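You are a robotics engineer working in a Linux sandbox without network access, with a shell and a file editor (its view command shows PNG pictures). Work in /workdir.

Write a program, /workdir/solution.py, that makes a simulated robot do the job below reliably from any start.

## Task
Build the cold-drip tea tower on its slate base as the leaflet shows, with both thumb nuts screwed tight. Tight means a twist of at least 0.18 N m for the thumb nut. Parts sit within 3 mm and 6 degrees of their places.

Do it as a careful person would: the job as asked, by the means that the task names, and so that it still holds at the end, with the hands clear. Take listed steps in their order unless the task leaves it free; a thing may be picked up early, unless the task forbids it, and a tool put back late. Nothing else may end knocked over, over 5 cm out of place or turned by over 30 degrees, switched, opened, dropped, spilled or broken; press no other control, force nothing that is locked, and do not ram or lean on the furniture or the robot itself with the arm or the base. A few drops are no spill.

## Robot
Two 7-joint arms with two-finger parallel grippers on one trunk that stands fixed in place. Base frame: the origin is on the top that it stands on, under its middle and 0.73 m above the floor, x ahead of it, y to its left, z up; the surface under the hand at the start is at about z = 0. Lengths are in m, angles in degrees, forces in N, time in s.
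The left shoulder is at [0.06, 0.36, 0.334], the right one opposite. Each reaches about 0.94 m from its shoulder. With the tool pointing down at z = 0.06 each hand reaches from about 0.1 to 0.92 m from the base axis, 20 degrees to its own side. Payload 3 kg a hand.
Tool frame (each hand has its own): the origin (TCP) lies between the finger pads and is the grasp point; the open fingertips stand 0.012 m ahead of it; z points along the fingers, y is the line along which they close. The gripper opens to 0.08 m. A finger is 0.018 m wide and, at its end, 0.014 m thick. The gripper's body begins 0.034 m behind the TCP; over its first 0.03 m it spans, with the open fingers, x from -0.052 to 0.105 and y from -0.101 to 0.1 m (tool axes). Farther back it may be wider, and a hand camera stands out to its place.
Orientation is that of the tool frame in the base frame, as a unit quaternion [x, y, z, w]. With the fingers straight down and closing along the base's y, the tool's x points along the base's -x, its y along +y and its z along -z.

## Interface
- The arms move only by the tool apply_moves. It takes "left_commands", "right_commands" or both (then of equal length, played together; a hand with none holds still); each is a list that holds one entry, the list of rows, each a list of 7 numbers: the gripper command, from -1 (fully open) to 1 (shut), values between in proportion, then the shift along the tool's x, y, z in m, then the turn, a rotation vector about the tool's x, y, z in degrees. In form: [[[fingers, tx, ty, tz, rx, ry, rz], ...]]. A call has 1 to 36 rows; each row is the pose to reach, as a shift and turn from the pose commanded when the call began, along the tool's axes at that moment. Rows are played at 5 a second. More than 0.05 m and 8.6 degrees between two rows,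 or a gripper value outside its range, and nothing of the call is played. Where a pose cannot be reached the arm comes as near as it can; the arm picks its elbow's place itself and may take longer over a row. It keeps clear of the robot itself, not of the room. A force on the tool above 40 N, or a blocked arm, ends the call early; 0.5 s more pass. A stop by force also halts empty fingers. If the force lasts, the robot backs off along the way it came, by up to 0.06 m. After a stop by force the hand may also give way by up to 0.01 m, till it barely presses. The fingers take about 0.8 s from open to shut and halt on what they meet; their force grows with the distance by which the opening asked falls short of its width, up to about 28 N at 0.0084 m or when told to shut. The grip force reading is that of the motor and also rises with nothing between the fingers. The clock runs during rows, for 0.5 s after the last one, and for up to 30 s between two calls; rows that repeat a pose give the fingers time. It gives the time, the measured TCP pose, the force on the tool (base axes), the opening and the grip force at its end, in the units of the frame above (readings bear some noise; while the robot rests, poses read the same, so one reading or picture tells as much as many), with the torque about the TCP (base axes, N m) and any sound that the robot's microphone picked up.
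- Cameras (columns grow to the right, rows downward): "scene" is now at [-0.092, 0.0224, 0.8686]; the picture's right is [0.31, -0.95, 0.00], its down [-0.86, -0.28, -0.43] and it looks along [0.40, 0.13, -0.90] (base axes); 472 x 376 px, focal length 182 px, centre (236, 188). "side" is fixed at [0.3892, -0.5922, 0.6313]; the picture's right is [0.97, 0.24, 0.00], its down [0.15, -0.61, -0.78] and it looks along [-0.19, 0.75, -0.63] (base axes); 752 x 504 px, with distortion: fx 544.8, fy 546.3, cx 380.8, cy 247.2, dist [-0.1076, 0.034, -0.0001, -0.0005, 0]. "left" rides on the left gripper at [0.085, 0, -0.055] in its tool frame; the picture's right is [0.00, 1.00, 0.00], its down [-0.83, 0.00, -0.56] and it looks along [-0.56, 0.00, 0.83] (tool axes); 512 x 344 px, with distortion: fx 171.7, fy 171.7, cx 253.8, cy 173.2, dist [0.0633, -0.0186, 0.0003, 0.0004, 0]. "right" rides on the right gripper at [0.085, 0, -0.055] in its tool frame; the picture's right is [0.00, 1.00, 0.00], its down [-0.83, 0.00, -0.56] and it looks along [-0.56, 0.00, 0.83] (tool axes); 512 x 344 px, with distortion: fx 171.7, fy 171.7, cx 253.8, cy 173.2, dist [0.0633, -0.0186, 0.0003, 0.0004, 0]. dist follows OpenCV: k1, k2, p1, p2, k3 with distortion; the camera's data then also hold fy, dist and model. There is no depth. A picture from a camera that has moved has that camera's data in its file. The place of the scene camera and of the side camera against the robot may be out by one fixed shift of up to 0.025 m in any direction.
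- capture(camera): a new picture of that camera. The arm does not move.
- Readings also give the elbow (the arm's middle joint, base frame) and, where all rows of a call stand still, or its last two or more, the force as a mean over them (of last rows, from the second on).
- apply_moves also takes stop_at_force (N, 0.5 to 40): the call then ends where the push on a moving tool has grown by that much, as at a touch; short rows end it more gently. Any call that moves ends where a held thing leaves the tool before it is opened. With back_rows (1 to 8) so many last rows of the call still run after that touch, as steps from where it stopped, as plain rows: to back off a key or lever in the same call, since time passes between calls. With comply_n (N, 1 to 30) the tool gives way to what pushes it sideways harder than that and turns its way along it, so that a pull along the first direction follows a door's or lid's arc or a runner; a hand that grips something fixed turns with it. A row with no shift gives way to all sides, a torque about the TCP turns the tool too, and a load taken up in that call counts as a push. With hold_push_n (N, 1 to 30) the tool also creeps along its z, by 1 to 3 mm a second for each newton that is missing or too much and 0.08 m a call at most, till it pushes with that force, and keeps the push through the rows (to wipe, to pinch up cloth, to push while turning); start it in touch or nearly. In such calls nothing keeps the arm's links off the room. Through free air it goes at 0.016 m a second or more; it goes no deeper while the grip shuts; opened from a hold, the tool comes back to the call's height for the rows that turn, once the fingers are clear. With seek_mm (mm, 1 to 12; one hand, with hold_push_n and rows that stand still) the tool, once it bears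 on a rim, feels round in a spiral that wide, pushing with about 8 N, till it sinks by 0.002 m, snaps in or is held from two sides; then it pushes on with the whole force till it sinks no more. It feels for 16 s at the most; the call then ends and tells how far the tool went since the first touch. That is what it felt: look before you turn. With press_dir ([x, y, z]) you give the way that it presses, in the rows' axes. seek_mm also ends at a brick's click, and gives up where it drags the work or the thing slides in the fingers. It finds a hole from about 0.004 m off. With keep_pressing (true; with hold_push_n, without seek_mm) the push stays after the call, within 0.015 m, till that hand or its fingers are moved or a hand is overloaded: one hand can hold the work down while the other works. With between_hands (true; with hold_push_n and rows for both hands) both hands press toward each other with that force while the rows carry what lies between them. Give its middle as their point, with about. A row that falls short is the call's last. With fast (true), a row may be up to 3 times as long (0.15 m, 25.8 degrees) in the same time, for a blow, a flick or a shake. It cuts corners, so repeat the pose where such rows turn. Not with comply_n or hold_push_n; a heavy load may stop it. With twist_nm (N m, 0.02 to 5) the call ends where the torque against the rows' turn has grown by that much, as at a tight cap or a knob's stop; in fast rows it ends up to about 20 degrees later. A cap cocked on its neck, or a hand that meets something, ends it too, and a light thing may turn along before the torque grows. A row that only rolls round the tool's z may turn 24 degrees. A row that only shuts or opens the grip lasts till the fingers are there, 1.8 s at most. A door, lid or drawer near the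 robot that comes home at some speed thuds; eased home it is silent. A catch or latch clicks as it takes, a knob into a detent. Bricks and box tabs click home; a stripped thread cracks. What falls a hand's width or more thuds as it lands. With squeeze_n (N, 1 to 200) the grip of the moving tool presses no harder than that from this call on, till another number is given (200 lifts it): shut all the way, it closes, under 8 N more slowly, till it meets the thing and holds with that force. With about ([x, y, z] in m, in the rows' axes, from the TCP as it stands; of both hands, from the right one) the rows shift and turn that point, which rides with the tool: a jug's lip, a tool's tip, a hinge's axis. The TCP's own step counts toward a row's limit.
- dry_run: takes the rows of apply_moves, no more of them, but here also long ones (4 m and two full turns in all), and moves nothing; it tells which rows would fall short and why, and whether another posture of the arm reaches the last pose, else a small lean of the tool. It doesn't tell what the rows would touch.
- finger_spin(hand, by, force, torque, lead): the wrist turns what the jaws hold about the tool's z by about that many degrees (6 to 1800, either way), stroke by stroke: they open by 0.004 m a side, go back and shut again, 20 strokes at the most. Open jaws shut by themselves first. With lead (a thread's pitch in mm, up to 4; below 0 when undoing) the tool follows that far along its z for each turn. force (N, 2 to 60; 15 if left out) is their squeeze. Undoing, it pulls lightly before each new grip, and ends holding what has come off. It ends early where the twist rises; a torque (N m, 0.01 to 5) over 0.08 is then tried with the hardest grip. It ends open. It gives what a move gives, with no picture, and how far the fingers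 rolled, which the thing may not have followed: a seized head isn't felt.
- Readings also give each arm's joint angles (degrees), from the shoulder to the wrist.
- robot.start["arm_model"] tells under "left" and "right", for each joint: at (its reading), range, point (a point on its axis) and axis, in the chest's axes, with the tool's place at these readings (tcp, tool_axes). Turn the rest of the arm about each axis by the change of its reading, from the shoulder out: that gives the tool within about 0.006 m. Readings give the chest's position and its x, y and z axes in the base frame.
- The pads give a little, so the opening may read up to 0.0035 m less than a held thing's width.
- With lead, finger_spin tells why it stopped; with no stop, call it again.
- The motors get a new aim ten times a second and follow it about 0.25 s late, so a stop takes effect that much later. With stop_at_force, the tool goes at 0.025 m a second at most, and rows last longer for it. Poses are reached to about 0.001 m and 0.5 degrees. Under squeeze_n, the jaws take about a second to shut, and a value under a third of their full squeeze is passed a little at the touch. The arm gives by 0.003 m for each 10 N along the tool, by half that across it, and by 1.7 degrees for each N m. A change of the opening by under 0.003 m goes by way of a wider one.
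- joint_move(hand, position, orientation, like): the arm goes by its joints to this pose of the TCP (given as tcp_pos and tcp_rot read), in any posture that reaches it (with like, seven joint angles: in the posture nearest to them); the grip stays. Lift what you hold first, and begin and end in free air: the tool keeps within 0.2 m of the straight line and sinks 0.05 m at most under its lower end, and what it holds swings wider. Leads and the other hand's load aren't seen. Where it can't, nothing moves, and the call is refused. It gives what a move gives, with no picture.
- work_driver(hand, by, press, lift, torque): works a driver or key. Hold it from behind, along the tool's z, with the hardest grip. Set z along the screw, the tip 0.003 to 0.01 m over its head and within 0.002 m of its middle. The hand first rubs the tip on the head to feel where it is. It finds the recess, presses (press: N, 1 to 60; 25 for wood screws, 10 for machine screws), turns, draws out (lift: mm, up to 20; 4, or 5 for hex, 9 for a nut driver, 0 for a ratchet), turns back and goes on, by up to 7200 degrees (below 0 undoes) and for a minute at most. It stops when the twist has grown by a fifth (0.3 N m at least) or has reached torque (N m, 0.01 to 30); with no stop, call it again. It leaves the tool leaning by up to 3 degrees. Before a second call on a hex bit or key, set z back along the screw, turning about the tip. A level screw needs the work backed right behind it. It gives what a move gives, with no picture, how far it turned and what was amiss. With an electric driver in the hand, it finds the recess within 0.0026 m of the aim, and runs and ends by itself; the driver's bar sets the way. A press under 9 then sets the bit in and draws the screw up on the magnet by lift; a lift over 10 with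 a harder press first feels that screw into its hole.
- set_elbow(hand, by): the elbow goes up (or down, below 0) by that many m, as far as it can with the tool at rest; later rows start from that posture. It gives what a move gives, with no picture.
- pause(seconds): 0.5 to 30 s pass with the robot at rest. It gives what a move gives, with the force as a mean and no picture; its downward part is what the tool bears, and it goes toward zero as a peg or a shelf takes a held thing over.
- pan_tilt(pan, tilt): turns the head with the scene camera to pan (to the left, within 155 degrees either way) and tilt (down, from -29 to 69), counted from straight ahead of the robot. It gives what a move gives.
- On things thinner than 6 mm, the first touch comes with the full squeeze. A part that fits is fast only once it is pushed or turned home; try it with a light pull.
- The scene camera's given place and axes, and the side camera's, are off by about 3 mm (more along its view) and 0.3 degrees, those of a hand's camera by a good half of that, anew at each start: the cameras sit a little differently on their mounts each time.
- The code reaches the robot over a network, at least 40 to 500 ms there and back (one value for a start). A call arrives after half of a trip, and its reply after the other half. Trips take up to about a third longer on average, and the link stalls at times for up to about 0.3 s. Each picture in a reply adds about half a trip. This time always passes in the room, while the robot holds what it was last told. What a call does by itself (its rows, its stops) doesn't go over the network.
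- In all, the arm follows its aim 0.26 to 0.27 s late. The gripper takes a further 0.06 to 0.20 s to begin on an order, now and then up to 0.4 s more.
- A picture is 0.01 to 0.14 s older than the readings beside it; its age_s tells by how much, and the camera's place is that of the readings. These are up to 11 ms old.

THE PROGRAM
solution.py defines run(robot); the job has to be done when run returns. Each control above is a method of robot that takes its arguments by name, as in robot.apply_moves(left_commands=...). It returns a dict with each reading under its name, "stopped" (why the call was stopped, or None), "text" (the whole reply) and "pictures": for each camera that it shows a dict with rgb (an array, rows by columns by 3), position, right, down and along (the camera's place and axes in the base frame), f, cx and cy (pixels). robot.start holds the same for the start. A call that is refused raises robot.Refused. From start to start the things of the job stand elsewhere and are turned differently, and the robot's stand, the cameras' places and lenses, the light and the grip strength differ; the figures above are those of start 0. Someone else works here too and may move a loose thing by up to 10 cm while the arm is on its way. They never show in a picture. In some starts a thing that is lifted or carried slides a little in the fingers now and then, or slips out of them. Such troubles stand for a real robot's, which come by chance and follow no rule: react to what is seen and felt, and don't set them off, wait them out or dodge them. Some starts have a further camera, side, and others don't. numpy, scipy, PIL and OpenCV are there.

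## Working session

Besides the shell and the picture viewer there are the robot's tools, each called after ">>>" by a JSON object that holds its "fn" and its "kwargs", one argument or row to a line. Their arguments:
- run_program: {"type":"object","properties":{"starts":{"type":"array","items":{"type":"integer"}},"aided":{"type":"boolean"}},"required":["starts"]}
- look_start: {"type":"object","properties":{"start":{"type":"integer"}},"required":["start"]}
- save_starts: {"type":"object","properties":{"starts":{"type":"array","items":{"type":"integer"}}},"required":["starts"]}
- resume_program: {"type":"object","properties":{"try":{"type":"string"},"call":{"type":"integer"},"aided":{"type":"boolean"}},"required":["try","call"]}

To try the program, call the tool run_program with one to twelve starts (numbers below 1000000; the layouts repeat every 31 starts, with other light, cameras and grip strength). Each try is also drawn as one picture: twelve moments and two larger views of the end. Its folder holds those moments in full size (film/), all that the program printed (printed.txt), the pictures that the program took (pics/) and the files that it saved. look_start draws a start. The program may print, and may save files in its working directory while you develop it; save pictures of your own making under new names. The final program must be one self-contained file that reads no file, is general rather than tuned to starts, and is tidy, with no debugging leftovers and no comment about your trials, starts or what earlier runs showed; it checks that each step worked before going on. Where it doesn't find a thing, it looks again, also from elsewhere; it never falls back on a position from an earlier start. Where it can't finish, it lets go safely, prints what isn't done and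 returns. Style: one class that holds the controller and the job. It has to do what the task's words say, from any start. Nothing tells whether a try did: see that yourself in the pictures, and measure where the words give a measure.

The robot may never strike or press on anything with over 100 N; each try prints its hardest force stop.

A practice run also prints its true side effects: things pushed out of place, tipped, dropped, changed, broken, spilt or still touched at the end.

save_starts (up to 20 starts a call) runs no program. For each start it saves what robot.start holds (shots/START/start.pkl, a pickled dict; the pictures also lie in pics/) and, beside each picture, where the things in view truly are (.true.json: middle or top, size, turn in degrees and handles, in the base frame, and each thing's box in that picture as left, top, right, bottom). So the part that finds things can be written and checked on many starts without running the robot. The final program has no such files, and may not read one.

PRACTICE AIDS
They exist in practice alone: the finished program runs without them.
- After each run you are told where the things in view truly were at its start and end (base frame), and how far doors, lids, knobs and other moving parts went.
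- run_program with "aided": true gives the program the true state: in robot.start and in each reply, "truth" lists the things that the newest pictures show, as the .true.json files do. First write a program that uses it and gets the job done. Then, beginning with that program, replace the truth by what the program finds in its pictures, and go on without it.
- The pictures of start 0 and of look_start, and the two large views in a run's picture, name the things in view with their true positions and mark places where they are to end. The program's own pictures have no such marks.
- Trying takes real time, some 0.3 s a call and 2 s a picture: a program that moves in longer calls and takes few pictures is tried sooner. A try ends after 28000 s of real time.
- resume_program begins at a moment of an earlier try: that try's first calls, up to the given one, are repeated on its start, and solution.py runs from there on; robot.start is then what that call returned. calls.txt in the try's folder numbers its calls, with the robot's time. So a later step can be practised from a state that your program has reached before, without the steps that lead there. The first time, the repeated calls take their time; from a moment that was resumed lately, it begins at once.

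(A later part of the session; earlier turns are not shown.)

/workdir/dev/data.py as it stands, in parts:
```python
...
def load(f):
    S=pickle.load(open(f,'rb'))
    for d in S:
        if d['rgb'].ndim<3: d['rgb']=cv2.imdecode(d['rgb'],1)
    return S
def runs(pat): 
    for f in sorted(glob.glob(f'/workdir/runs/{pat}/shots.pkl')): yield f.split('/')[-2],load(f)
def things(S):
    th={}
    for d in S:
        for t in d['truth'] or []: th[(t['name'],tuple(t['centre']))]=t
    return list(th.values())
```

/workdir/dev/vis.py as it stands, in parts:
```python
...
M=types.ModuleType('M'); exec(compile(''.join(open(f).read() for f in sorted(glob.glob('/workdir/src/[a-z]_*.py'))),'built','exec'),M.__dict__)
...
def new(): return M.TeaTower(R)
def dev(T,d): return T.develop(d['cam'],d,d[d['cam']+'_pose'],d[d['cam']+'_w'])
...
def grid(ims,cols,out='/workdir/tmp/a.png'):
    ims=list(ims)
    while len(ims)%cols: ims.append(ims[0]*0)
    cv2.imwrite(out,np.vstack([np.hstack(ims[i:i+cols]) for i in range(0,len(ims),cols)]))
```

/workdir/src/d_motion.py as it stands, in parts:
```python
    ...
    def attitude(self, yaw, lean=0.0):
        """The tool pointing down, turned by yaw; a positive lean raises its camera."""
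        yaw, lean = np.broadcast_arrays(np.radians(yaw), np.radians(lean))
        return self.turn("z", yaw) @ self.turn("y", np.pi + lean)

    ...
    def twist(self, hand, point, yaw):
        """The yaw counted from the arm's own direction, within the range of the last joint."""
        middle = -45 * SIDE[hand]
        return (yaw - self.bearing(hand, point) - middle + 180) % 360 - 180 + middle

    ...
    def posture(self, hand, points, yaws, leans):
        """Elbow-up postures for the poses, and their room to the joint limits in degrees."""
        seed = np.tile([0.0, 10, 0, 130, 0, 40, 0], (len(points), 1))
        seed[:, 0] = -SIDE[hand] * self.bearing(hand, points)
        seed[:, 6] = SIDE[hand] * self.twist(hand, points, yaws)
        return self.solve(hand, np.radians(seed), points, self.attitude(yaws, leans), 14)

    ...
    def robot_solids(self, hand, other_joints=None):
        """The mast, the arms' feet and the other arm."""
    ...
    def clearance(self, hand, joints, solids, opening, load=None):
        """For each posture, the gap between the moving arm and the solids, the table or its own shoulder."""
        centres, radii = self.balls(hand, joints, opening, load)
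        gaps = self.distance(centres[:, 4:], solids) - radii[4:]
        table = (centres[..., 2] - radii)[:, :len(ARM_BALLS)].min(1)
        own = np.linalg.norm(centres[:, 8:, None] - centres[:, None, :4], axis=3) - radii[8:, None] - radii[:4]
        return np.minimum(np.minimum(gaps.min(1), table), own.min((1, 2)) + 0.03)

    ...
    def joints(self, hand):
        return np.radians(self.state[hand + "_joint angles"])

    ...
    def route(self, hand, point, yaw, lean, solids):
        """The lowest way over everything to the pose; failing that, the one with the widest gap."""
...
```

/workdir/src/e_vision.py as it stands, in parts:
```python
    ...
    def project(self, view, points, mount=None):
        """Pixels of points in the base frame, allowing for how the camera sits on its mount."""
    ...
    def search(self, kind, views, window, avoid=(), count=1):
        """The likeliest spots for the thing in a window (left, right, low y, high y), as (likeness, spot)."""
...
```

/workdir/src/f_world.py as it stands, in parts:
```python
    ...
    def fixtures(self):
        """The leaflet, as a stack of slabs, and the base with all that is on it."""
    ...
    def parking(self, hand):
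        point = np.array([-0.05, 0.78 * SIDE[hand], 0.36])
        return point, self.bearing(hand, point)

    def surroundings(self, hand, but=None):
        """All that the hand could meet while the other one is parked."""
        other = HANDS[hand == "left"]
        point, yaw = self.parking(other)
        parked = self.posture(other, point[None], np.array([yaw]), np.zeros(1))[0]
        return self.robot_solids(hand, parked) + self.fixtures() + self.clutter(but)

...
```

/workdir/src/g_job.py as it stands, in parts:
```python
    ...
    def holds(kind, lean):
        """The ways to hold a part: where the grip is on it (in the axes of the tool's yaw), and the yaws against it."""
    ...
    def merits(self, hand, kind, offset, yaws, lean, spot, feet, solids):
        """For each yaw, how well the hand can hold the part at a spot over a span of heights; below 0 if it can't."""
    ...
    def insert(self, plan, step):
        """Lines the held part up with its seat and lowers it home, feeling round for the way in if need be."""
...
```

```bash
cd /workdir && cat src/g_job.py dev/harness.py dev/vis.py dev/data.py dev/ss.py dev/truth.py dev/fake.py tmp/det.py tmp/plan.py
```

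```text
    # ------------------------------------------------------------------ planning

    @staticmethod
    def holds(kind, lean):
        """The ways to hold a part: where the grip is on it (in the axes of the tool's yaw), and the yaws against it."""
        angle = np.radians(abs(lean))
        height = PARTS[kind][2] + 0.012 * np.cos(angle) + 0.009 * np.sin(angle)
        if kind != "yoke":
            return [(np.array([0, 0, height]), np.arange(0.0, 360, 10))]
        return [(np.array([0, aside, height]), np.array([skew, skew + 180.0]))
                for skew in (0, 20, -20, 40, -40) for aside in (-0.0325, 0.0325)]

    def merits(self, hand, kind, offset, yaws, lean, spot, feet, solids):
        """For each yaw, how well the hand can hold the part at a spot over a span of heights; below 0 if it can't."""
        grips = np.array([*spot[:2], 0]) + self.turn("z", np.radians(yaws)) @ offset
        points = np.vstack([grips + foot * UP for foot in np.linspace(*feet, 4)])
        joints, room = self.posture(hand, points, np.tile(yaws, 4), np.full(len(points), float(lean)))
        gap = self.clearance(hand, joints, solids, self.gape(kind)).reshape(4, -1).min(0)
        room = room.reshape(4, -1).min(0)
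        comfort = np.minimum(gap, 0.04) + 0.0005 * np.minimum(room, 25) - 2e-5 * np.abs(self.twist(hand, grips, yaws))
        return np.minimum(np.minimum(gap / 0.015, (room - 2) / 8), 1 + comfort)

    def stance(self, hand, kind, hold, lean, spot, feet, solids):
        merits = self.merits(hand, kind, hold[0], spot[2] + hold[1], lean, spot, feet, solids)
        return merits.max(), hold[1][np.argmax(merits)]

    @staticmethod
    def gape(kind):
        return min(PARTS[kind][3] + 0.02, 0.08)

    def around_seat(self, hand, part, step):
        """The surroundings of a step's seat, without what is stacked right under it."""
        seat = self.seat(step[1])[:2]
        return [solid for solid in self.surroundings(hand, part) if self.distance(np.array([*seat, solid[7]]), [solid]) > 0]

    def approach(self, step):
        """The height of a part's foot from which it comes straight down onto its seat."""
        return max(step[2], 0.145) + 0.02

    def plan(self, part, step):
        """Chooses hand and hold, and whether the part goes to its seat or first to a handier spot on the table."""
        kind, seat, feet = part["kind"], self.seat(step[1]), (step[3], self.approach(step))
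        options, upright = [], {hand: -9 for hand in HANDS}
        for lean in LEANS:
            for hand in HANDS:
                here, there = self.surroundings(hand, part), self.around_seat(hand, part, step)
                for rank, hold in enumerate(self.holds(kind, lean)):
                    pick, pick_yaw = self.stance(hand, kind, hold, lean, part["spot"], (0, LIFT), here)
                    put, put_yaw = self.stance(hand, kind, hold, lean, seat, feet, there) if pick > 0 or not lean else (-9, 0)
                    if not lean:
                        upright[hand] = max(upright[hand], put)
                    elif kind == "thumb nut" or abs(lean) > 35:
                        put = -9
                    option = dict(hand=hand, lean=lean, hold=hold, pick_yaw=pick_yaw, put_yaw=put_yaw, relay=None)
                    options.append((pick, put, 0.006 * abs(lean) + 0.02 * (rank // 2), option))
            merit, option = max(((min(pick, put) + 0.1 * (pick + put) - cost, option) for pick, put, cost, option in options),
                                key=lambda item: item[0])
            if merit > 0.95:
                return option
        placer = max(HANDS, key=upright.get)
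        for pick, _, cost, other in sorted(options, key=lambda item: item[2] - item[0])[:4]:
            if pick > 0.15 and 1.2 * min(pick, upright[placer]) - cost - 0.35 > merit:
                relay = self.relay_spot(part, other, placer)
                if relay:
                    return dict(other, relay=relay[0], put_yaw=relay[1])
        if merit < 0.1:
            raise RuntimeError(f"the {kind} is out of reach")
        return option

    def relay_spot(self, part, plan, placer):
        """A free spot on the table, and a yaw, at which the planned hold can set the part down for the placer."""
        kind, hand = part["kind"], plan["hand"]
        spots = np.stack(np.meshgrid(np.arange(.12, .6, .02), np.arange(-.3, .52, .02), 0.0), -1).reshape(-1, 3)
        space = self.distance(spots + 0.01 * UP, self.surroundings(hand, part)) - (0.087 if kind == "yoke" else PARTS[kind][0])
        reach = np.linalg.norm(spots[:, :2] - SHOULDER[placer][:2], axis=1)
        scores = np.minimum(space, 0.08) - np.maximum(np.abs(reach - 0.53) - 0.15, 0)
        scores -= 0.03 * np.linalg.norm(spots[:, :2] - part["spot"][:2], axis=1) + (space < 0.015)
        best = (0.15, None)
        for _ in range(16):
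            spot = spots[np.argmax(scores)]
            scores[np.linalg.norm(spots - spot, axis=1) < 0.05] = -9
            for yaw in (0, 45, 90, 135) if kind == "yoke" else (0,):
                spot = np.array([*spot[:2], yaw])
                put, put_yaw = self.stance(hand, kind, plan["hold"], plan["lean"], spot, (0, LIFT), self.surroundings(hand, part))
                pick = max(self.stance(placer, kind, hold, 0, spot, (0, LIFT), self.surroundings(placer, part))[0]
                           for hold in self.holds(kind, 0)[:2])
                if min(put, pick) > best[0]:
                    best = (min(put, pick), (spot, put_yaw))
            if best[0] > 1 or scores.max() < -0.5:
                break
        return best[1]

    def tool_at(self, plan, spot, yaw, foot):
        """The tool's pose when the planned hold has the part at a spot."""
        yaw = spot[2] + yaw
        point = np.array([*spot[:2], foot]) + self.turn("z", np.radians(yaw)) @ plan["hold"][0]
        return point, self.attitude(yaw, plan["lean"])

    def go_over(self, plan, spot, yaw, foot):
        self.travel(plan["hand"], self.tool_at(plan, spot, yaw, foot)[0], spot[2] + yaw, plan["lean"])

    # ------------------------------------------------------------------ picking up

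    def pick(self, part, plan):
        """Takes the part and lifts it; returns False if it has been moved and needs a new plan."""
        kind, hand, yaw = part["kind"], plan["hand"], plan["pick_yaw"]
        planned = part["spot"].copy()
        self.use(hand)
        self.opening[hand] = self.gape(kind)
        self.go_over(plan, planned, yaw, LIFT)
        for foot in (0.03, None):
            if not self.find(part, [self.view(hand)]):
                raise RuntimeError(f"the {kind} is not where it was")
            if np.linalg.norm((part["spot"] - planned) * (1, 1, 0.0015)) > 0.01:
                self.rise(hand, LIFT - 0.03 if foot is None else 0)
                return False
            self.settle(hand, *self.tool_at(plan, part["spot"], yaw, 0.03))
        point, rot = self.tool_at(plan, part["spot"], yaw, 0)
        if self.slide(hand, point, rot, step=0.004, stop_at_force=3):
            raise RuntimeError(f"the fingers met something beside the {kind}")
        self.settle(hand, point, rot)
        self.grip(hand, 0, squeeze_n=200)
        if abs(self.state[hand + "_grip_width"] - PARTS[kind][3]) > 0.004:
            raise RuntimeError(f"the fingers did not close on the {kind}")
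        self.note_hold(hand, part)
        self.rise(hand, LIFT)
        return True

    def note_hold(self, hand, part):
        """Notes where the part is between the fingers while it still stands on the table."""
        kind, view = part["kind"], self.view(hand)
        point, rot = view["tool"]
        spot = part["spot"].copy()
        if kind != "yoke":
            spot[:2] -= rot[:2, 1] * ((spot[:2] - point[:2]) @ rot[:2, 1])
            spot[2] = self.yaw_and_lean(rot)[0]
        place = self.standing(spot)
        if kind == "yoke":
            place = self.fit(SHAPES[kind], place, [view], FLAT)[0]
        self.held = dict(hand=hand, part=part, place=self.within(view["tool"], place))
        self.held["seen"] = self.in_fingers(view, self.held["place"])[0]
        radius, height = PARTS[kind][:2]
        if kind == "yoke":
            balls = [((x, 0, 0.007), 0.017) for x in (-.07, -.04, .04, .07)] + [((0, y, 0.007), 0.017) for y in (-.022, .022)]
        else:
            balls = [((x * radius, y * radius, z), 0.3 * radius) for z in np.linspace(0.3 * radius, height - 0.3 * radius, 3)
                     for x, y in ((.7, 0), (-.7, 0), (0, .7), (0, -.7))]
        origin, axes = self.held["place"]
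        self.load[hand] = [(*(origin + axes @ centre), size) for centre, size in balls]

    @staticmethod
    def within(frame, place):
        """A place as seen from a frame."""
        return frame[1].T @ (place[0] - frame[0]), frame[1].T @ place[1]

    @staticmethod
    def joined(frame, place):
        """A place given in a frame, as seen from outside."""
        return frame[0] + frame[1] @ place[0], frame[1] @ place[1]

    def in_fingers(self, view, place):
        """The held part's place in the tool's frame, as the picture shows it, and the share of its outline that is met."""
        kind = self.held["part"]["kind"]
        slack = np.array([.003, .0005, .003, .005, .05, 0]) + (kind == "yoke") * np.array([0, .001, 0, .03, 0, .05])
        place, met = self.fit(SHAPES[kind], self.joined(view["tool"], place), [view], slack)
        return self.within(view["tool"], place), met

    # ------------------------------------------------------------------ putting down

    def lower(self, hand, point, rot):
        """Goes down gently till the load touches; returns whether it did."""
        stopped = self.slide(hand, point, rot, step=0.002, stop_at_force=3)
        if stopped and "left the tool" in stopped:
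            raise RuntimeError("the part slipped out")
        return bool(stopped)

    def release(self, hand):
        self.grip(hand, min(self.state[hand + "_grip_width"] + 0.014, 0.08))
        self.load[hand] = self.held = None

    def aim(self, hand, spot, foot):
        """The tool's pose, at about its present yaw, that has the held part upright at a spot."""
        origin, axes = self.held["place"]
        yaw = self.spot_of((origin, self.pose(hand)[1] @ axes))[2]
        if self.held["part"]["kind"] == "yoke":
            yaw += (spot[2] - yaw + 90) % 180 - 90
        rot = self.turn("z", np.radians(yaw)) @ axes.T
        return np.array([*spot[:2], foot]) - rot @ origin, rot

    def foot(self, hand):
        return self.joined(self.pose(hand), self.held["place"])[0][2]

    def check_hold(self, view):
        """Follows the part if it has slid in the fingers."""
        seen, met = self.in_fingers(view, self.held["seen"])
        change = self.within(self.held["seen"], seen)
        self.note("hold", met, change)

    def set_down(self, plan):
        hand, part, spot = plan["hand"], self.held["part"], plan["relay"]
        self.go_over(plan, spot, plan["put_yaw"], LIFT)
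        self.check_hold(self.view(hand))
        self.settle(hand, *self.aim(hand, spot, 0.095))
        self.slide(hand, *self.aim(hand, spot, 0.012), step=0.005, stop_at_force=3)
        self.lower(hand, *self.aim(hand, spot, -0.005))
        if self.foot(hand) > 0.006:
            raise RuntimeError(f"the {part['kind']} met something on its way down")
        self.release(hand)
        part["spot"] = spot
        self.rise(hand, LIFT)

    def insert(self, plan, step):
        """Lines the held part up with its seat and lowers it home, feeling round for the way in if need be."""
        kind, along, entry, rest = step
        hand = plan["hand"]
        home = entry - 0.001 if kind == "thumb nut" else rest
        self.go_over(plan, self.seat(along), plan["put_yaw"], self.approach(step))
        self.find_base([self.view(hand)])
        self.settle(hand, *self.aim(hand, self.seat(along), self.approach(step)))
        for nudge in NUDGES:
            self.settle(hand, *self.aim(hand, self.seat(along), entry + 0.008))
            view = self.view(hand)
            self.find_base([view])
            self.check_hold(view)
            spot = self.seat(along) + (*nudge, 0)
            self.settle(hand, *self.aim(hand, spot, entry + 0.006))
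            touched = self.lower(hand, *self.aim(hand, spot, home - 0.006))
            self.note("lowered", touched, self.foot(hand) - home)
            if touched and self.foot(hand) < home + 0.0025:
                return
            self.rise(hand, entry + 0.008 - self.foot(hand))
        raise RuntimeError(f"the {kind} did not go in")

    def note(self, *what):
        pass

    # ------------------------------------------------------------------ the job

    def add(self, step):
        """Carries out one step of the leaflet."""
        kind = step[0]
        for _ in range(8):
            parts = [part for part in self.loose if part["kind"] == kind]
            part = min(parts, key=lambda part: np.linalg.norm(part["spot"][:2] - self.seat(step[1])[:2]))
            plan = self.plan(part, step)
            self.note("plan", step, part, plan)
            if not self.pick(part, plan):
                continue
            if plan["relay"] is not None:
                self.set_down(plan)
                continue
            self.insert(plan, step)
            if kind == "thumb nut":
                self.screw(plan["hand"], step)
            self.release(plan["hand"])
            self.loose = [other for other in self.loose if other is not part]
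            self.built.append(step)
            self.rise(plan["hand"], max(0.06, 0.17 - self.pose(plan["hand"])[0][2]))
            self.note("placed", self.view(plan["hand"]))
            return
        raise RuntimeError(f"the {kind} could not be put in")

    def screw(self, hand, step):
        for _ in range(6):
            if self.call("finger_spin", hand=hand, by=1800, torque=0.25, lead=2)["stopped"]:
                break
        self.opening[hand] = self.state[hand + "_grip_width"]

    def build(self):
        for hand in HANDS:
            self.rise(hand, max(0.36 - self.pose(hand)[0][2], 0))
        self.survey()
        for hand in reversed(HANDS):
            self.calibrate(hand)
        for step in STEPS:
            self.add(step)
        for hand in HANDS:
            self.use(hand)

import pickle, time, contextlib, traceback, base64
NAME = {'slate base': 'base', 'globe lid': 'lid'}
def mm(v): return np.round(np.array(v, float) * 1000, 1).tolist()
class Dev(TeaTower):
    KEEP = ('opening', 'load', 'mount', 'leaflet', 'base', 'loose', 'built', 'held')
    def __init__(s, robot):
        super().__init__(robot); s.shots = []; s.n = 0; s.marks = {}; s.tag = ''; s.f = open('log.txt', 'w', buffering=1)
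    def say(s, *a): print(f"{s.n:4d} {s.state['t']:6.1f}", *a, file=s.f)
    def call(s, control, **a):
        r = super().call(control, **a); s.n += 1
        if control in ('capture',): return r
        h = a.get('hand') or ('left' if 'left_commands' in a else 'right' if 'right_commands' in a else None)
        if h is None: s.say(control, a, r.get('left_mean force'), r.get('right_mean force')); return r
        st = s.state; p, R = s.pose(h); rows = a.get(h + '_commands', [[]])[0]
        opts = {k: v for k, v in a.items() if 'commands' not in k and k != 'hand'}
        extra = {k: v for k, v in r.items() if k not in s.robot.start and 'joints allow' not in k and 'mean force' not in k and not k.startswith('stopped')}
        s.say('   ', h[0], control if not rows else f'{len(rows)}r', opts or '', 'p', mm(p), np.round(s.yaw_and_lean(R), 1).tolist(), 'F', st[h + '_force'], 'T', st[h + '_ft_torque'],
              'w', st[h + '_grip_width'], st[h + '_gripper_force'], 'q', np.round(st[h + '_joint angles']).astype(int).tolist(), (r['stopped'] or '')[:95], extra or '')
        return r
    def view(s, hand):
        v = super().view(hand); d = dict(s.state['pictures'][hand])
        who = [f.name for f in traceback.extract_stack()[-5:-1]]
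        d.update(cam=hand, tag=who[-1], who=who, truth=s.state.get('truth'), n=s.n, t=s.state['t'], step=len(s.built), rgb=cv2.imencode('.png', d['rgb'])[1],
                 belief=pickle.loads(pickle.dumps({k: getattr(s, k) for k in s.KEEP})))
        for h in HANDS: d[h + '_pose'] = s.pose(h); d[h + '_w'] = s.state[h + '_grip_width']
        s.say('PIC', len(s.shots), hand, d['tag']); s.shots.append(d); return v
    def true(s, kind, near):
        ts = [t for t in s.state.get('truth') or [] if NAME.get(t['name'], t['name']) == kind]
        return min(ts, key=lambda t: np.linalg.norm(np.array(t['centre'][:2]) - near[:2])) if ts else None
    def err(s, kind, spot):
        t = s.true(kind, spot)
        if t is None: return ''
        return f"err {mm(spot[:2] - t['centre'][:2])}" + (f" {(spot[2] - t['yaw'] + 90) % 180 - 90:.1f}" if kind in ('base', 'yoke') else '') + f" z {t['foot_top_z']} tilt {t['tilt']}"
    def find_base(s, views):
        super().find_base(views); s.say('BASE', np.round(s.base, 4).tolist(), s.err('base', s.base))
    def find(s, part, views):
        old = part['spot'].copy(); r = super().find(part, views); s.say('FIND', part['kind'], r, 'moved', mm(part['spot'][:2] - old[:2]), s.err(part['kind'], part['spot'])); return r
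    def take_stock(s, views):
        r = super().take_stock(views); s.say('STOCK missing', r, 'leaflet', s.leaflet, 'base', s.base, [(p['kind'], mm(p['spot'][:2])) for p in s.loose]); return r
    def calibrate(s, hand):
        super().calibrate(hand); s.say('CAL', hand, mm(s.mount[hand]), s.err('base', s.base))
    def mark(s, name):
        s.marks[s.n] = pickle.dumps({k: getattr(s, k) for k in s.KEEP}); s.say('MARK', name)
    def add(s, step):
        s.mark(f'===== {step}'); super().add(step)
    def screw(s, *a):
        s.mark('screw'); return super().screw(*a)
    def note(s, what, *a):
        if what == 'plan':
            p = a[2]; s.say('PLAN', p['hand'], 'lean', p['lean'], 'yaws', p['pick_yaw'], p['put_yaw'], 'relay', p['relay'], 'at', mm(a[1]['spot'][:2]))
        elif what == 'hold':
            k = s.held['part']['kind']; pl = s.joined(s.pose(s.held['hand']), s.held['place']); mid = pl[0] + pl[1][:, 2] * PARTS[k][1] / 2
            t = s.true(k, mid)
            s.say('HOLD', k, 'met %.2f' % a[0], 'change', mm(a[1][0]), np.round(Rotation.from_matrix(a[1][1]).as_rotvec(degrees=True), 1).tolist(),
                  t and f"err {mm(mid - t['centre'])} tilt {t['tilt']}")
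        elif what == 'placed':
            k, along, _, rest = s.built[-1]; t = s.true(k, s.seat(along)); b = s.true('base', s.base)
            if t and b:
                u = np.array([np.cos(np.radians(b['yaw'])), np.sin(np.radians(b['yaw']))]); u *= np.sign(u @ s.turn('z', np.radians(s.base[2]))[:2, 0])
                s.say('PLACED', k, mm(np.array(t['centre'][:2]) - b['centre'][:2] - along * u), t['foot_top_z'], 'tilt', t['tilt'], 'yaw', t['yaw'], b['yaw'])
        else: s.say(what.upper(), *[np.round(x, 4) if isinstance(x, (float, np.ndarray)) else x for x in a])
    def main(s): s.build()
def run(robot):
    np.set_printoptions(suppress=True, linewidth=200, precision=4)
    s = Main(robot); t0 = time.process_time()
    if STATE: s.__dict__.update(pickle.loads(base64.b64decode(STATE)))
    try: s.main()
    except Exception as e: s.say('EXC', traceback.format_exc()); print('EXC', repr(e))
    print('built', len(s.built), 'cpu', round(time.process_time() - t0))
    pickle.dump(s.shots, open('shots.pkl', 'wb')); pickle.dump(s.marks, open('marks.pkl', 'wb'))
STATE = None
Main = Dev
import sys,pickle,glob,types,time
sys.path[:0]=['/workdir/dev']
import numpy as np,cv2
from data import *
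M=types.ModuleType('M'); exec(compile(''.join(open(f).read() for f in sorted(glob.glob('/workdir/src/[a-z]_*.py'))),'built','exec'),M.__dict__)
np.set_printoptions(precision=2,suppress=True,linewidth=200)
NAME={'slate base':'base','globe lid':'lid'}
class R: start=pickle.load(open('/workdir/shots/0/start.pkl','rb'))
def new(): return M.TeaTower(R)
def dev(T,d): return T.develop(d['cam'],d,d[d['cam']+'_pose'],d[d['cam']+'_w'])
def place(t): return np.array([*t['centre'][:2],t['foot_top_z'][0]]),M.TeaTower.turn('z',np.radians(t['yaw']))
def overlay(T,shape,pl,view,size=400,reach=2,pad=8):
    e=T.edges(shape,pl,view,reach)
    if not len(e): return np.zeros((size,size,3),np.uint8)
    px=T.project(view,pl[0]+e[:,:3]@pl[1].T); c=(px.min(0)+px.max(0))/2; sc=size/((px.max(0)-px.min(0)).max()+2*pad)
    A=np.array([[-sc,0,size/2+sc*c[0]],[0,-sc,size/2+sc*c[1]]])
    im=cv2.warpAffine((255*(view['rgb'][:,:,::-1]/255)**.7*(0.6+0.4*view['free'][...,None])).astype(np.uint8),A,(size,size),flags=cv2.INTER_CUBIC)
    f=lambda p:tuple(np.round((A[:,:2]@p+A[:,2])*16).astype(int))
    for p,q,w in zip(px,e[:,3:5],e[:,7]):
        cv2.circle(im,f(p),20,(0,0,255),-1,cv2.LINE_AA,4)
        if w>0.3: cv2.circle(im,f(q),18,(0,255,0),-1,cv2.LINE_AA,4)
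    return im
def grid(ims,cols,out='/workdir/tmp/a.png'):
    ims=list(ims)
    while len(ims)%cols: ims.append(ims[0]*0)
    cv2.imwrite(out,np.vstack([np.hstack(ims[i:i+cols]) for i in range(0,len(ims),cols)]))
import pickle,glob,numpy as np,cv2
def load(f):
    S=pickle.load(open(f,'rb'))
    for d in S:
        if d['rgb'].ndim<3: d['rgb']=cv2.imdecode(d['rgb'],1)
    return S
def runs(pat): 
    for f in sorted(glob.glob(f'/workdir/runs/{pat}/shots.pkl')): yield f.split('/')[-2],load(f)
def things(S):
    th={}
    for d in S:
        for t in d['truth'] or []: th[(t['name'],tuple(t['centre']))]=t
    return list(th.values())
"""contact sheet from a shots.pkl: ss.py pkl out cols scale idx..."""
import sys,cv2,numpy as np,pickle
sys.path.insert(0,'/workdir/dev'); from data import load
S=load(sys.argv[1]); out,cols,sc=sys.argv[2],int(sys.argv[3]),float(sys.argv[4])
ims=[]
for i in ([int(a) for a in sys.argv[5:]] or range(len(S))):
    d=S[i]; im=d['rgb'][:,:,::-1]
    if d['cam'] in('left','right'): im=im[::-1,::-1]
    im=cv2.resize(im,(int(512*sc),int(344*sc)),interpolation=cv2.INTER_CUBIC if sc>1 else cv2.INTER_AREA)
    cv2.putText(im,f"{i} {d.get('tag','')}",(5,20),0,0.6,(0,255,255),2); ims.append(im)
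while len(ims)%cols: ims.append(np.zeros_like(ims[0]))
cv2.imwrite(out,np.vstack([np.hstack(ims[i:i+cols]) for i in range(0,len(ims),cols)]))
import pickle,json,glob,numpy as np
def layout(s):
    th={}
    for f in sorted(glob.glob(f'/workdir/shots/{s}/pics/*.true.json')):
        for t in json.load(open(f))['things']:
            th[(t['name'],tuple(t['centre']))]=t
    return list(th.values())
"""kinematic stand-in for offline planner checks"""
import pickle,numpy as np,sys
sys.path.insert(0,'/workdir/dev')
from scipy.spatial.transform import Rotation
from truth import layout
class Fake:
    class Refused(Exception): pass
    def __init__(s,n,T):
        s.start=pickle.load(open(f'/workdir/shots/{n}/start.pkl','rb')); s.start['truth']=layout(n); s.st=dict(s.start); s.k=T(s); s.calls=0
    def apply_moves(s,**a):
        s.calls+=1
        for h in('left','right'):
            if h+'_commands' not in a: continue
            rows=np.array(a[h+'_commands'][0]); assert len(rows)<=36
            p=np.array(s.st[h+'_tcp_pos']);R=Rotation.from_quat(s.st[h+'_tcp_rot']).as_matrix(); q=np.radians(s.st[h+'_joint angles'])[None]
            lp,lR=p,R
            for r in rows:
                P=p+R@r[1:4];Q=R@Rotation.from_rotvec(r[4:],degrees=True).as_matrix()
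                assert np.linalg.norm(P-lp)<=0.0501 and np.degrees(Rotation.from_matrix(lR.T@Q).magnitude())<=8.6,(P-lp,np.degrees(Rotation.from_matrix(lR.T@Q).magnitude()))
                lp,lR=P,Q; q,room=s.k.solve(h,q,P[None],Q[None],3)
                if room[0]<0: print('FAKE: short',h,P,room,np.degrees(q).round())
            s.st.update({h+'_tcp_pos':P.tolist(),h+'_tcp_rot':Rotation.from_matrix(Q).as_quat().tolist(),h+'_joint angles':np.degrees(q[0]).tolist(),h+'_grip_width':0.04*(1-rows[-1,0])}); s.st['t']+=0.2*len(rows)+0.8
        return s.st
    def capture(s,camera): return s.st
    def pause(s,seconds): return s.st
    def set_elbow(s,hand,by):
        p=np.array([s.st[hand+'_tcp_pos']]);R=Rotation.from_quat(s.st[hand+'_tcp_rot']).as_matrix(); y,l=s.k.yaw_and_lean(R)
        s.st[hand+'_joint angles']=np.degrees(s.k.posture(hand,p,np.array([y]),np.array([l]))[0][0]).tolist(); return s.st
    def finger_spin(s,**a): return dict(s.st,stopped='x',text='')
import sys; sys.path.insert(0,'dev')
from vis import *
kinds=sys.argv[2:] or list(M.SIGNS); R_={}
for name,S in runs(sys.argv[1]):
    T=new(); TT=things(S); V=[dev(T,d) for d in S if d['tag']=='survey']
    lf=[t for t in TT if t['name']=='leaflet'][0]
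    avoid=T.robot_solids('left')[:19]
    for k in kinds:
        tr=[t for t in TT if NAME.get(t['name'],t['name'])==k]; t0=time.time()
        f=T.search(k,V,(-.08,.72,-.5,.68) if k!='leaflet' else (.45,.8,-.35,.55),avoid+([] if k=='leaflet' else [(*lf['centre'][:2],lf['yaw'],.21,.0965,0,0,1)]),len(tr)+1)
        for i,(s,p) in enumerate(f):
            d=min(np.linalg.norm(p[:2]-t['centre'][:2]) for t in tr)
            if i<len(tr):
                dy=(p[2]-tr[0]['yaw']-90*(k=='leaflet')+90)%180-90 if k in('base','yoke','leaflet') else 0
                R_.setdefault(k,[]).append((s,d*1000,abs(dy),f[-1][0],time.time()-t0,*((p[:2]-tr[0]['centre'][:2])*1000*(len(tr)==1))))
                if d>.012 or s<.4: print('BAD',name,k,round(s,2),p,tr[0]['centre'])
            elif s>.35 and k not in('base','leaflet'): print('  rival',name,k,round(s,2),p,min(TT,key=lambda t:np.linalg.norm(p[:2]-t['centre'][:2]))['name'])
for k,v in R_.items():
    v=np.array(v); print(f'{k:13s} score',np.percentile(v[:,0],[0,20,50]),'err',np.percentile(v[:,1],[50,100]),'yaw',v[:,2].max().round(1),'rival',np.percentile(v[:,3],[50,100]),'t',v[:,4].mean().round(2),v[:,5:].mean(0),v[:,5:].std(0))
import sys; sys.path.insert(0,'dev')
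from vis import *
from truth import layout
def setup(n):
    T=new(); L=layout(n)
    for t in L:
        k=NAME.get(t['name'],t['name']); sp=np.array([*t['centre'][:2],t['yaw']])
        if k=='leaflet': T.leaflet=sp+(0,0,90); T.leaflet[2]=(T.leaflet[2]+90)%180-90
        elif k=='base': T.base=sp
        else: T.loose.append(dict(kind=k,spot=sp*(1,1,k=='yoke')))
    return T
if __name__=='__main__':
  for n in map(int,sys.argv[1:]):
    T=setup(n); out=[]; t0=time.time()
    for step in M.STEPS:
        ps=[p for p in T.loose if p['kind']==step[0]]
        if not ps: out.append(step[0]+':ABSENT'); T.built.append(step); continue
        part=min(ps,key=lambda p:np.linalg.norm(p['spot'][:2]-T.seat(step[1])[:2])); s=step[0].split()[-1][:4]+':'
        for _ in range(4):
            try: p=T.plan(part,step)
            except RuntimeError as e: s+='FAIL'+str(part['spot']); break
            m=T.stance(p['hand'],step[0],p['hold'],p['lean'],part['spot'],(0,.1),T.surroundings(p['hand'],part))[0]
            s+=f"{p['hand'][0]}{p['lean'] or ''}"+(f"({m:.1f})" if m<1 else '')
            if p['relay'] is None:
                m=T.stance(p['hand'],step[0],p['hold'],p['lean'],T.seat(step[1]),(step[3],T.approach(step)),T.around_seat(p['hand'],part,step))[0]
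                s+=(f"[{m:.1f}]" if m<1 else ''); break
            s+='>'; part['spot']=p['relay']
        out.append(s); T.loose=[o for o in T.loose if o is not part]; T.built.append(step)
    print(n,' '.join(out),f'{time.time()-t0:.0f}s',flush=True)
```

View /workdir/start0/pics/000_side.png

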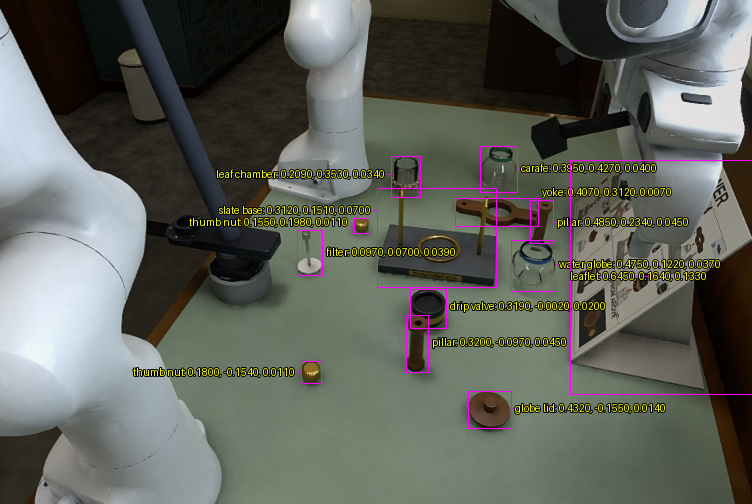

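```bash
cd /workdir && cat dev/m_closeups.py; tail -22 runs/009_start0/log.txt | cut -c1-260; grep -h "would meet" runs/009_start*/log.txt | cut -c1-600
```

```text
class Main(Dev):
    def main(s):
        for hand in HANDS: s.rise(hand, max(0.36 - s.pose(hand)[0][2], 0))
        s.survey()
        for hand in reversed(HANDS): s.calibrate(hand)
        todo=[]
        for part in s.loose:
            k=part['kind']; best=None
            for h in HANDS:
                off,yaws=s.holds(k,0)[0]; yaws=np.arange(0,360,30.)
                m=s.merits(h,k,off,yaws,0,part['spot'],(.03,.1),s.surroundings(h,part))
                if best is None or (m>.8).sum()>(best[1]>.8).sum(): best=(h,m)
            good=yaws[best[1]>.8]
            if len(good)>=3: todo.append((best[0],part,off,good[np.linspace(0,len(good),3,endpoint=False).astype(int)]))
        for h,part,off,yaws in sorted(todo,key=lambda t:t[0]):
            s.use(h); s.opening[h]=s.gape(part['kind']); plan=dict(hand=h,lean=0,hold=(off,None))
            for y in sorted(yaws,key=lambda y:s.twist(h,part['spot'],y)):
                y=y-part['spot'][2]
                s.go_over(plan,part['spot'],y,LIFT); s.find(part,[s.view(h)]); s.shots[-1]['tag']='look '+part['kind']
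                s.settle(h,*s.tool_at(plan,part['spot'],y,.03)); s.find(part,[s.view(h)]); s.shots[-1]['tag']='near '+part['kind']
                s.rise(h,.07)
        for pan in (100,-100):
            s.robot.pan_tilt(pan=pan,tilt=35); s.robot.capture(camera='scene')
 212  449.7 PIC 52 right main
 212  449.7 FIND water globe True moved [0.2, 0.9] err [0.9, -0.4] z [0.0, 0.074] tilt 0
 213  452.1     r 6r  p [476.1, 121.4, 105.1] [-150.1, -0.1] F [0.1, 0.1, -0.8] T [0.01, 0.01, 0.0] w 0.0716 0.1 q [47, 33, 3, 108, -2, 40, -159]  {"right joints allow a turn about the tool's z of": [310.0, -80.0]}
 214  452.1 PIC 53 right main
 214  452.1 FIND water globe True moved [0.0, -0.0] err [0.9, -0.5] z [0.0, 0.074] tilt 0
 215  454.2     r 5r  p [475.2, 120.9, 175.2] [-150.1, -0.1] F [-0.1, 0.1, -0.3] T [-0.02, 0.01, 0.0] w 0.0716 0.1 q [46, 26, 4, 108, -2, 47, -159]  {"right joints allow a turn about the tool's z of": [310.0, -80.0]}
 216  457.1     r set_elbow {'by': 0.2} p [475.3, 121.1, 175.2] [-150.1, 0.0] F [0.7, -0.9, -0.2] T [0.0, 0.0, 0.01] w 0.0716 0.0 q [46, 26, 4, 107, -2, 47, -159]  {'right hand out of reach, approached as far as the arm can': 'row 1'}
 217  460.0     r set_elbow {'by': 0.2} p [475.3, 121.1, 175.2] [-150.1, 0.0] F [0.1, -0.8, -0.1] T [-0.02, 0.07, 0.02] w 0.0716 0.1 q [46, 26, 4, 107, -2, 47, -159]  {'right hand out of reach, approached as far as the arm can': 'row 1'}
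 217  460.0 EXC Traceback (most recent call last):
  File "solution.py", line 1108, in run
    try: s.main()
         ~~~~~~^^
  File "solution.py", line 1132, in main
    s.go_over(plan,part['spot'],y,LIFT); s.find(part,[s.view(h)]); s.shots[-1]['tag']='look '+part['kind']
    ~~~~~~~~~^^^^^^^^^^^^^^^^^^^^^^^^^^
  File "solution.py", line 862, in go_over
    self.travel(plan["hand"], self.tool_at(plan, spot, yaw, foot)[0], spot[2] + yaw, plan["lean"])
    ~~~~~~~~~~~^^^^^^^^^^^^^^^^^^^^^^^^^^^^^^^^^^^^^^^^^^^^^^^^^^^^^^^^^^^^^^^^^^^^^^^^^^^^^^^^^^^
  File "solution.py", line 627, in travel
    raise RuntimeError(f"the {hand} hand did not get through: {stopped}")
RuntimeError: the right hand did not get through: no way

  63  166.8     l 6r  p [71.8, -181.9, 102.5] [120.1, 0.1] F [0.3, -0.4, 1.1] T [-0.02, 0.03, -0.01] w 0.0734 0.0 q [54, 25, 33, 128, -26, 33, -133]  {'left hand out of reach, approached as far as the arm can': "row 3 (row 3: the arm would meet the robot's body; short by 0.012 m and 0.0 degrees)", "left joints allow a turn about the tool's z of": [80.0, -10.0]}
  26   80.7     r 16r  p [225.8, 183.6, 229.9] [-158.7, 10.1] F [0.2, -0.3, -0.1] T [0.02, -0.04, -0.06] w 0.0799 0.0 q [85, 8, -10, 126, -10, 40, -119]  {'right hand out of reach, approached as far as the arm can': 'row 14 (row 14: the arm would meet the other arm; short by 0.015 m and 0.0 degrees)', "right joints allow a turn about the tool's z of": [0.0, -10.0]}
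  28   82.4     r 4r  p [225.9, 183.3, 230.1] [-158.7, 10.1] F [0.2, 0.3, 0.2] T [0.03, 0.02, -0.01] w 0.0799 0.1 q [85, 8, -10, 126, -10, 40, -119]  {'right hand out of reach, approached as far as the arm can': 'row 1 (row 1: the arm would meet the other arm; short by 0.007 m and 0.0 degrees)', "right joints allow a turn about the tool's z of": [0.0, -10.0]}
```

```bash
cd /workdir && cat > tmp/t.py <<'E'
import sys; sys.path.insert(0,'dev')
from vis import *
S=load('runs/009_start0/shots.pkl'); d=S[-1]; T=new(); T.__dict__.update(d['belief'])
print(T.leaflet,T.base,[(p['kind'],p['spot']) for p in T.loose])
h='right'
from scipy.spatial.transform import Rotation
T.state['right_tcp_pos']=[.4753,.1211,.1752]; T.state['right_tcp_rot']=Rotation.from_matrix(T.attitude(-150.1,0)).as_quat(); T.state['right_joint angles']=[46, 26, 4, 107, -2, 47, -159]
p,y=T.parking('left'); T.state['left_joint angles']=np.degrees(T.posture('left',p[None],np.array([y]),np.zeros(1))[0][0])
solids = T.robot_solids(h) + T.fixtures() + [(.3, .1, 0, .45, .6, 0, 0, .08)]
print(T.clearance(h,T.joints(h)[None],solids,.07))
for part in T.loose:
  if part['kind'] in('lid',):
    off,yaws=T.holds(part['kind'],0)[0]; yaws=np.arange(0,360,30.)
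    m=T.merits(h,part['kind'],off,yaws,0,part['spot'],(.03,.1),T.surroundings(h,part))
    good=yaws[m>.8]; print(good)
    for y in good:
        pt=np.array([*part['spot'][:2],.1])+off
        r=T.route(h,pt,y,0,solids); print(y,T.twist(h,pt,y),None if r is None else len(r))
E
OMP_NUM_THREADS=1 python tmp/t.py; grep -n "FIND" runs/009_start0/log.txt | awk '{print $4,$5}' | uniq -c
```

```text
[ 0.64  0.17 -2.33] [0.31 0.15 3.31] [('yoke', array([ 0.41,  0.31, -2.86])), ('drip valve', array([ 0.32, -0.  ,  0.09])), ('pillar', array([ 0.49,  0.24, -0.03])), ('pillar', array([ 0.32, -0.1 ,  0.01])), ('leaf chamber', array([0.21, 0.35, 0.  ])), ('carafe', array([0.4 , 0.43, 0.  ])), ('water globe', array([0.48, 0.12, 0.  ])), ('lid', array([ 0.43, -0.15,  0.05])), ('filter', array([0.1 , 0.07, 0.  ])), ('thumb nut', array([0.16, 0.2 , 0.  ])), ('thumb nut', array([ 0.18, -0.15, -0.01]))]
[0.06]
[  0.  30.  60.  90. 120. 150. 180. 210. 300. 330.]
0.0 -28.756193654439798 35
30.0 1.2438063455601878 30
60.0 31.243806345560188 25
90.0 61.24380634556019 21
120.0 91.24380634556019 16
150.0 121.24380634556019 11
180.0 151.2438063455602 11
210.0 181.2438063455602 11
300.0 -88.75619365443981 45
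330.0 -58.75619365443981 40
      6 FIND drip
      6 FIND pillar
      6 FIND lid
      6 FIND thumb
      6 FIND yoke
      6 FIND pillar
      6 FIND water
```

```bash
cd /workdir && sed -i "s/in('lid',)/in('filter','thumb nut','leaf chamber')/; s/print(good)/print(part,good)/" tmp/t.py && OMP_NUM_THREADS=1 python tmp/t.py
```

```text
[ 0.64  0.17 -2.33] [0.31 0.15 3.31] [('yoke', array([ 0.41,  0.31, -2.86])), ('drip valve', array([ 0.32, -0.  ,  0.09])), ('pillar', array([ 0.49,  0.24, -0.03])), ('pillar', array([ 0.32, -0.1 ,  0.01])), ('leaf chamber', array([0.21, 0.35, 0.  ])), ('carafe', array([0.4 , 0.43, 0.  ])), ('water globe', array([0.48, 0.12, 0.  ])), ('lid', array([ 0.43, -0.15,  0.05])), ('filter', array([0.1 , 0.07, 0.  ])), ('thumb nut', array([0.16, 0.2 , 0.  ])), ('thumb nut', array([ 0.18, -0.15, -0.01]))]
[0.06]
{'kind': 'leaf chamber', 'spot': array([0.21, 0.35, 0.  ])} []
{'kind': 'filter', 'spot': array([0.1 , 0.07, 0.  ])} []
{'kind': 'thumb nut', 'spot': array([0.16, 0.2 , 0.  ])} [  0.  30.  90. 120. 180. 210. 270. 330.]
0.0 -80.06001996988795 47
30.0 -50.060019969887946 42
90.0 9.939980030112054 36
120.0 39.939980030112054 31
180.0 99.93998003011205 17
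210.0 129.93998003011205 17
270.0 189.93998003011205 23
330.0 -110.06001996988795 55
{'kind': 'thumb nut', 'spot': array([ 0.18, -0.15, -0.01])} []
```

```bash
cd /workdir && grep " l [0-9]*r " runs/009_start0/log.txt | tail -1 | cut -c1-250; cat >> tmp/t.py <<'E'
import re
l=[x for x in open('runs/009_start0/log.txt') if re.search(r' l \d+r ',x)][-1]
T.state['left_joint angles']=eval(re.search(r'q (\[.*?\])',l).group(1)); print(T.state['left_joint angles'], np.degrees(T.posture('left',p[None],np.array([T.parking('left')[1]]),np.zeros(1))[0][0]))
solids = T.robot_solids(h) + T.fixtures() + [(.3, .1, 0, .45, .6, 0, 0, .08)]
part=T.loose[-2]; off,yaws=T.holds(part['kind'],0)[0]
for y in (0,120,210,330):
    pt=np.array([*part['spot'][:2],.1])+off
    r=T.route(h,pt,y,0,solids); print(y,T.twist(h,pt,y),None if r is None else len(r))
    j,room=T.posture(h,pt[None],np.array([y*1.]),np.zeros(1)); print(np.degrees(j),room,T.clearance(h,j,solids,.046))
E
OMP_NUM_THREADS=1 python tmp/t.py | tail -9
```

```text
 140  316.3     l 18r  p [-49.4, 778.9, 359.7] [104.8, -0.3] F [-0.5, 0.5, -0.2] T [0.04, 0.0, 0.0] w 0.0461 0.0 q [-36, -44, -57, 134, -37, 76, 31]  {"left joints allow a turn about the tool's z of": [260.0, -110.0]}
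[-36, -44, -57, 134, -37, 76, 31] [-104.68  -20.92   -0.    136.53   -0.     64.38    0.  ]
0 -80.06001996988795 None
[[ 80.06  22.41  -0.   123.58  -0.    34.01  80.06]] [38.94] [-0.02]
120 39.939980030112054 None
[[ 80.06  22.41  -0.   123.58   0.    34.01 -39.94]] [50.42] [-0.]
210 129.93998003011205 None
[[  80.06   22.41    0.    123.58    0.     34.01 -129.94]] [50.42] [-0.02]
330 -110.06001996988795 None
[[ 80.06  22.41  -0.   123.58  -0.    34.01 110.06]] [8.94] [-0.]
```

```bash
cd /workdir && ls runs && cat > tmp/t.py <<'E'
import sys; sys.path.insert(0,'dev')
from vis import *
ims=[]
for name,S in runs('009_start*'):
    T=new(); V=[dev(T,d) for d in S if 'overview' in d['who']]
    f=T.search('thumb nut',V,M.TABLE,T.robot_solids('left')[:19],4); TT=things(S)
    tr=[t['centre'][:2] for t in TT if t['name']=='thumb nut']
    print(name,[(round(s,2),p[:2].round(3).tolist(),min(np.linalg.norm(p[:2]-t) for t in tr)<.01) for s,p in f])
    for s,p in f:
        if min(np.linalg.norm(p[:2]-t) for t in tr)>.01 and s>.4 and len(ims)<24:
            for v in V:
                px=T.project(v,np.array([*p[:2],.01]))
                if 20<px[0]<490 and 20<px[1]<300 and v['free'][int(px[1]),int(px[0])]:
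                    ims.append(cv2.resize(cv2.getRectSubPix(v['rgb'][:,:,::-1].astype(np.uint8).copy(),(60,60),tuple(px)),(200,200),interpolation=cv2.INTER_CUBIC))
grid(ims[:24],6)
E
OMP_NUM_THREADS=1 python tmp/t.py
```

```text
002_start1
004_start0
005_start0
006_start11
007_start0
007_start1
007_start2
007_start3
007_start4
007_start5
008_start10
008_start13
008_start14
008_start16
008_start17
008_start19
008_start22
008_start24
008_start27
008_start30
008_start7
008_start9
009_start0
009_start11
009_start21
009_start27
009_start28
009_start4
010_start4
011_start11
009_start0 [(np.float64(0.97), [0.158, 0.199], np.True_), (np.float64(0.95), [0.182, -0.153], np.True_), (np.float64(0.72), [-0.071, -0.159], np.False_), (np.float64(0.71), [0.254, -0.446], np.False_)]
009_start11 [(np.float64(0.93), [0.44, 0.041], np.True_), (np.float64(0.71), [-0.071, -0.233], np.False_), (np.float64(0.59), [-0.078, -0.177], np.False_), (np.float64(0.58), [0.352, -0.221], np.True_)]
009_start21 [(np.float64(0.97), [0.265, 0.324], np.True_), (np.float64(0.74), [0.633, 0.596], np.False_), (np.float64(0.69), [-0.07, 0.164], np.False_), (np.float64(0.63), [-0.07, -0.184], np.False_)]
009_start27 [(np.float64(0.98), [0.226, 0.034], np.True_), (np.float64(0.96), [0.336, 0.429], np.True_), (np.float64(0.73), [0.58, -0.45], np.False_), (np.float64(0.73), [0.249, -0.448], np.False_)]
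009_start28 [(np.float64(0.96), [0.438, 0.206], np.True_), (np.float64(0.95), [0.332, -0.054], np.True_), (np.float64(0.7), [-0.072, -0.156], np.False_), (np.float64(0.7), [0.625, -0.44], np.False_)]
009_start4 [(np.float64(0.97), [0.429, 0.062], np.True_), (np.float64(0.7), [-0.073, -0.183], np.False_), (np.float64(0.66), [0.543, -0.275], np.True_), (np.float64(0.65), [-0.077, -0.131], np.False_)]
```

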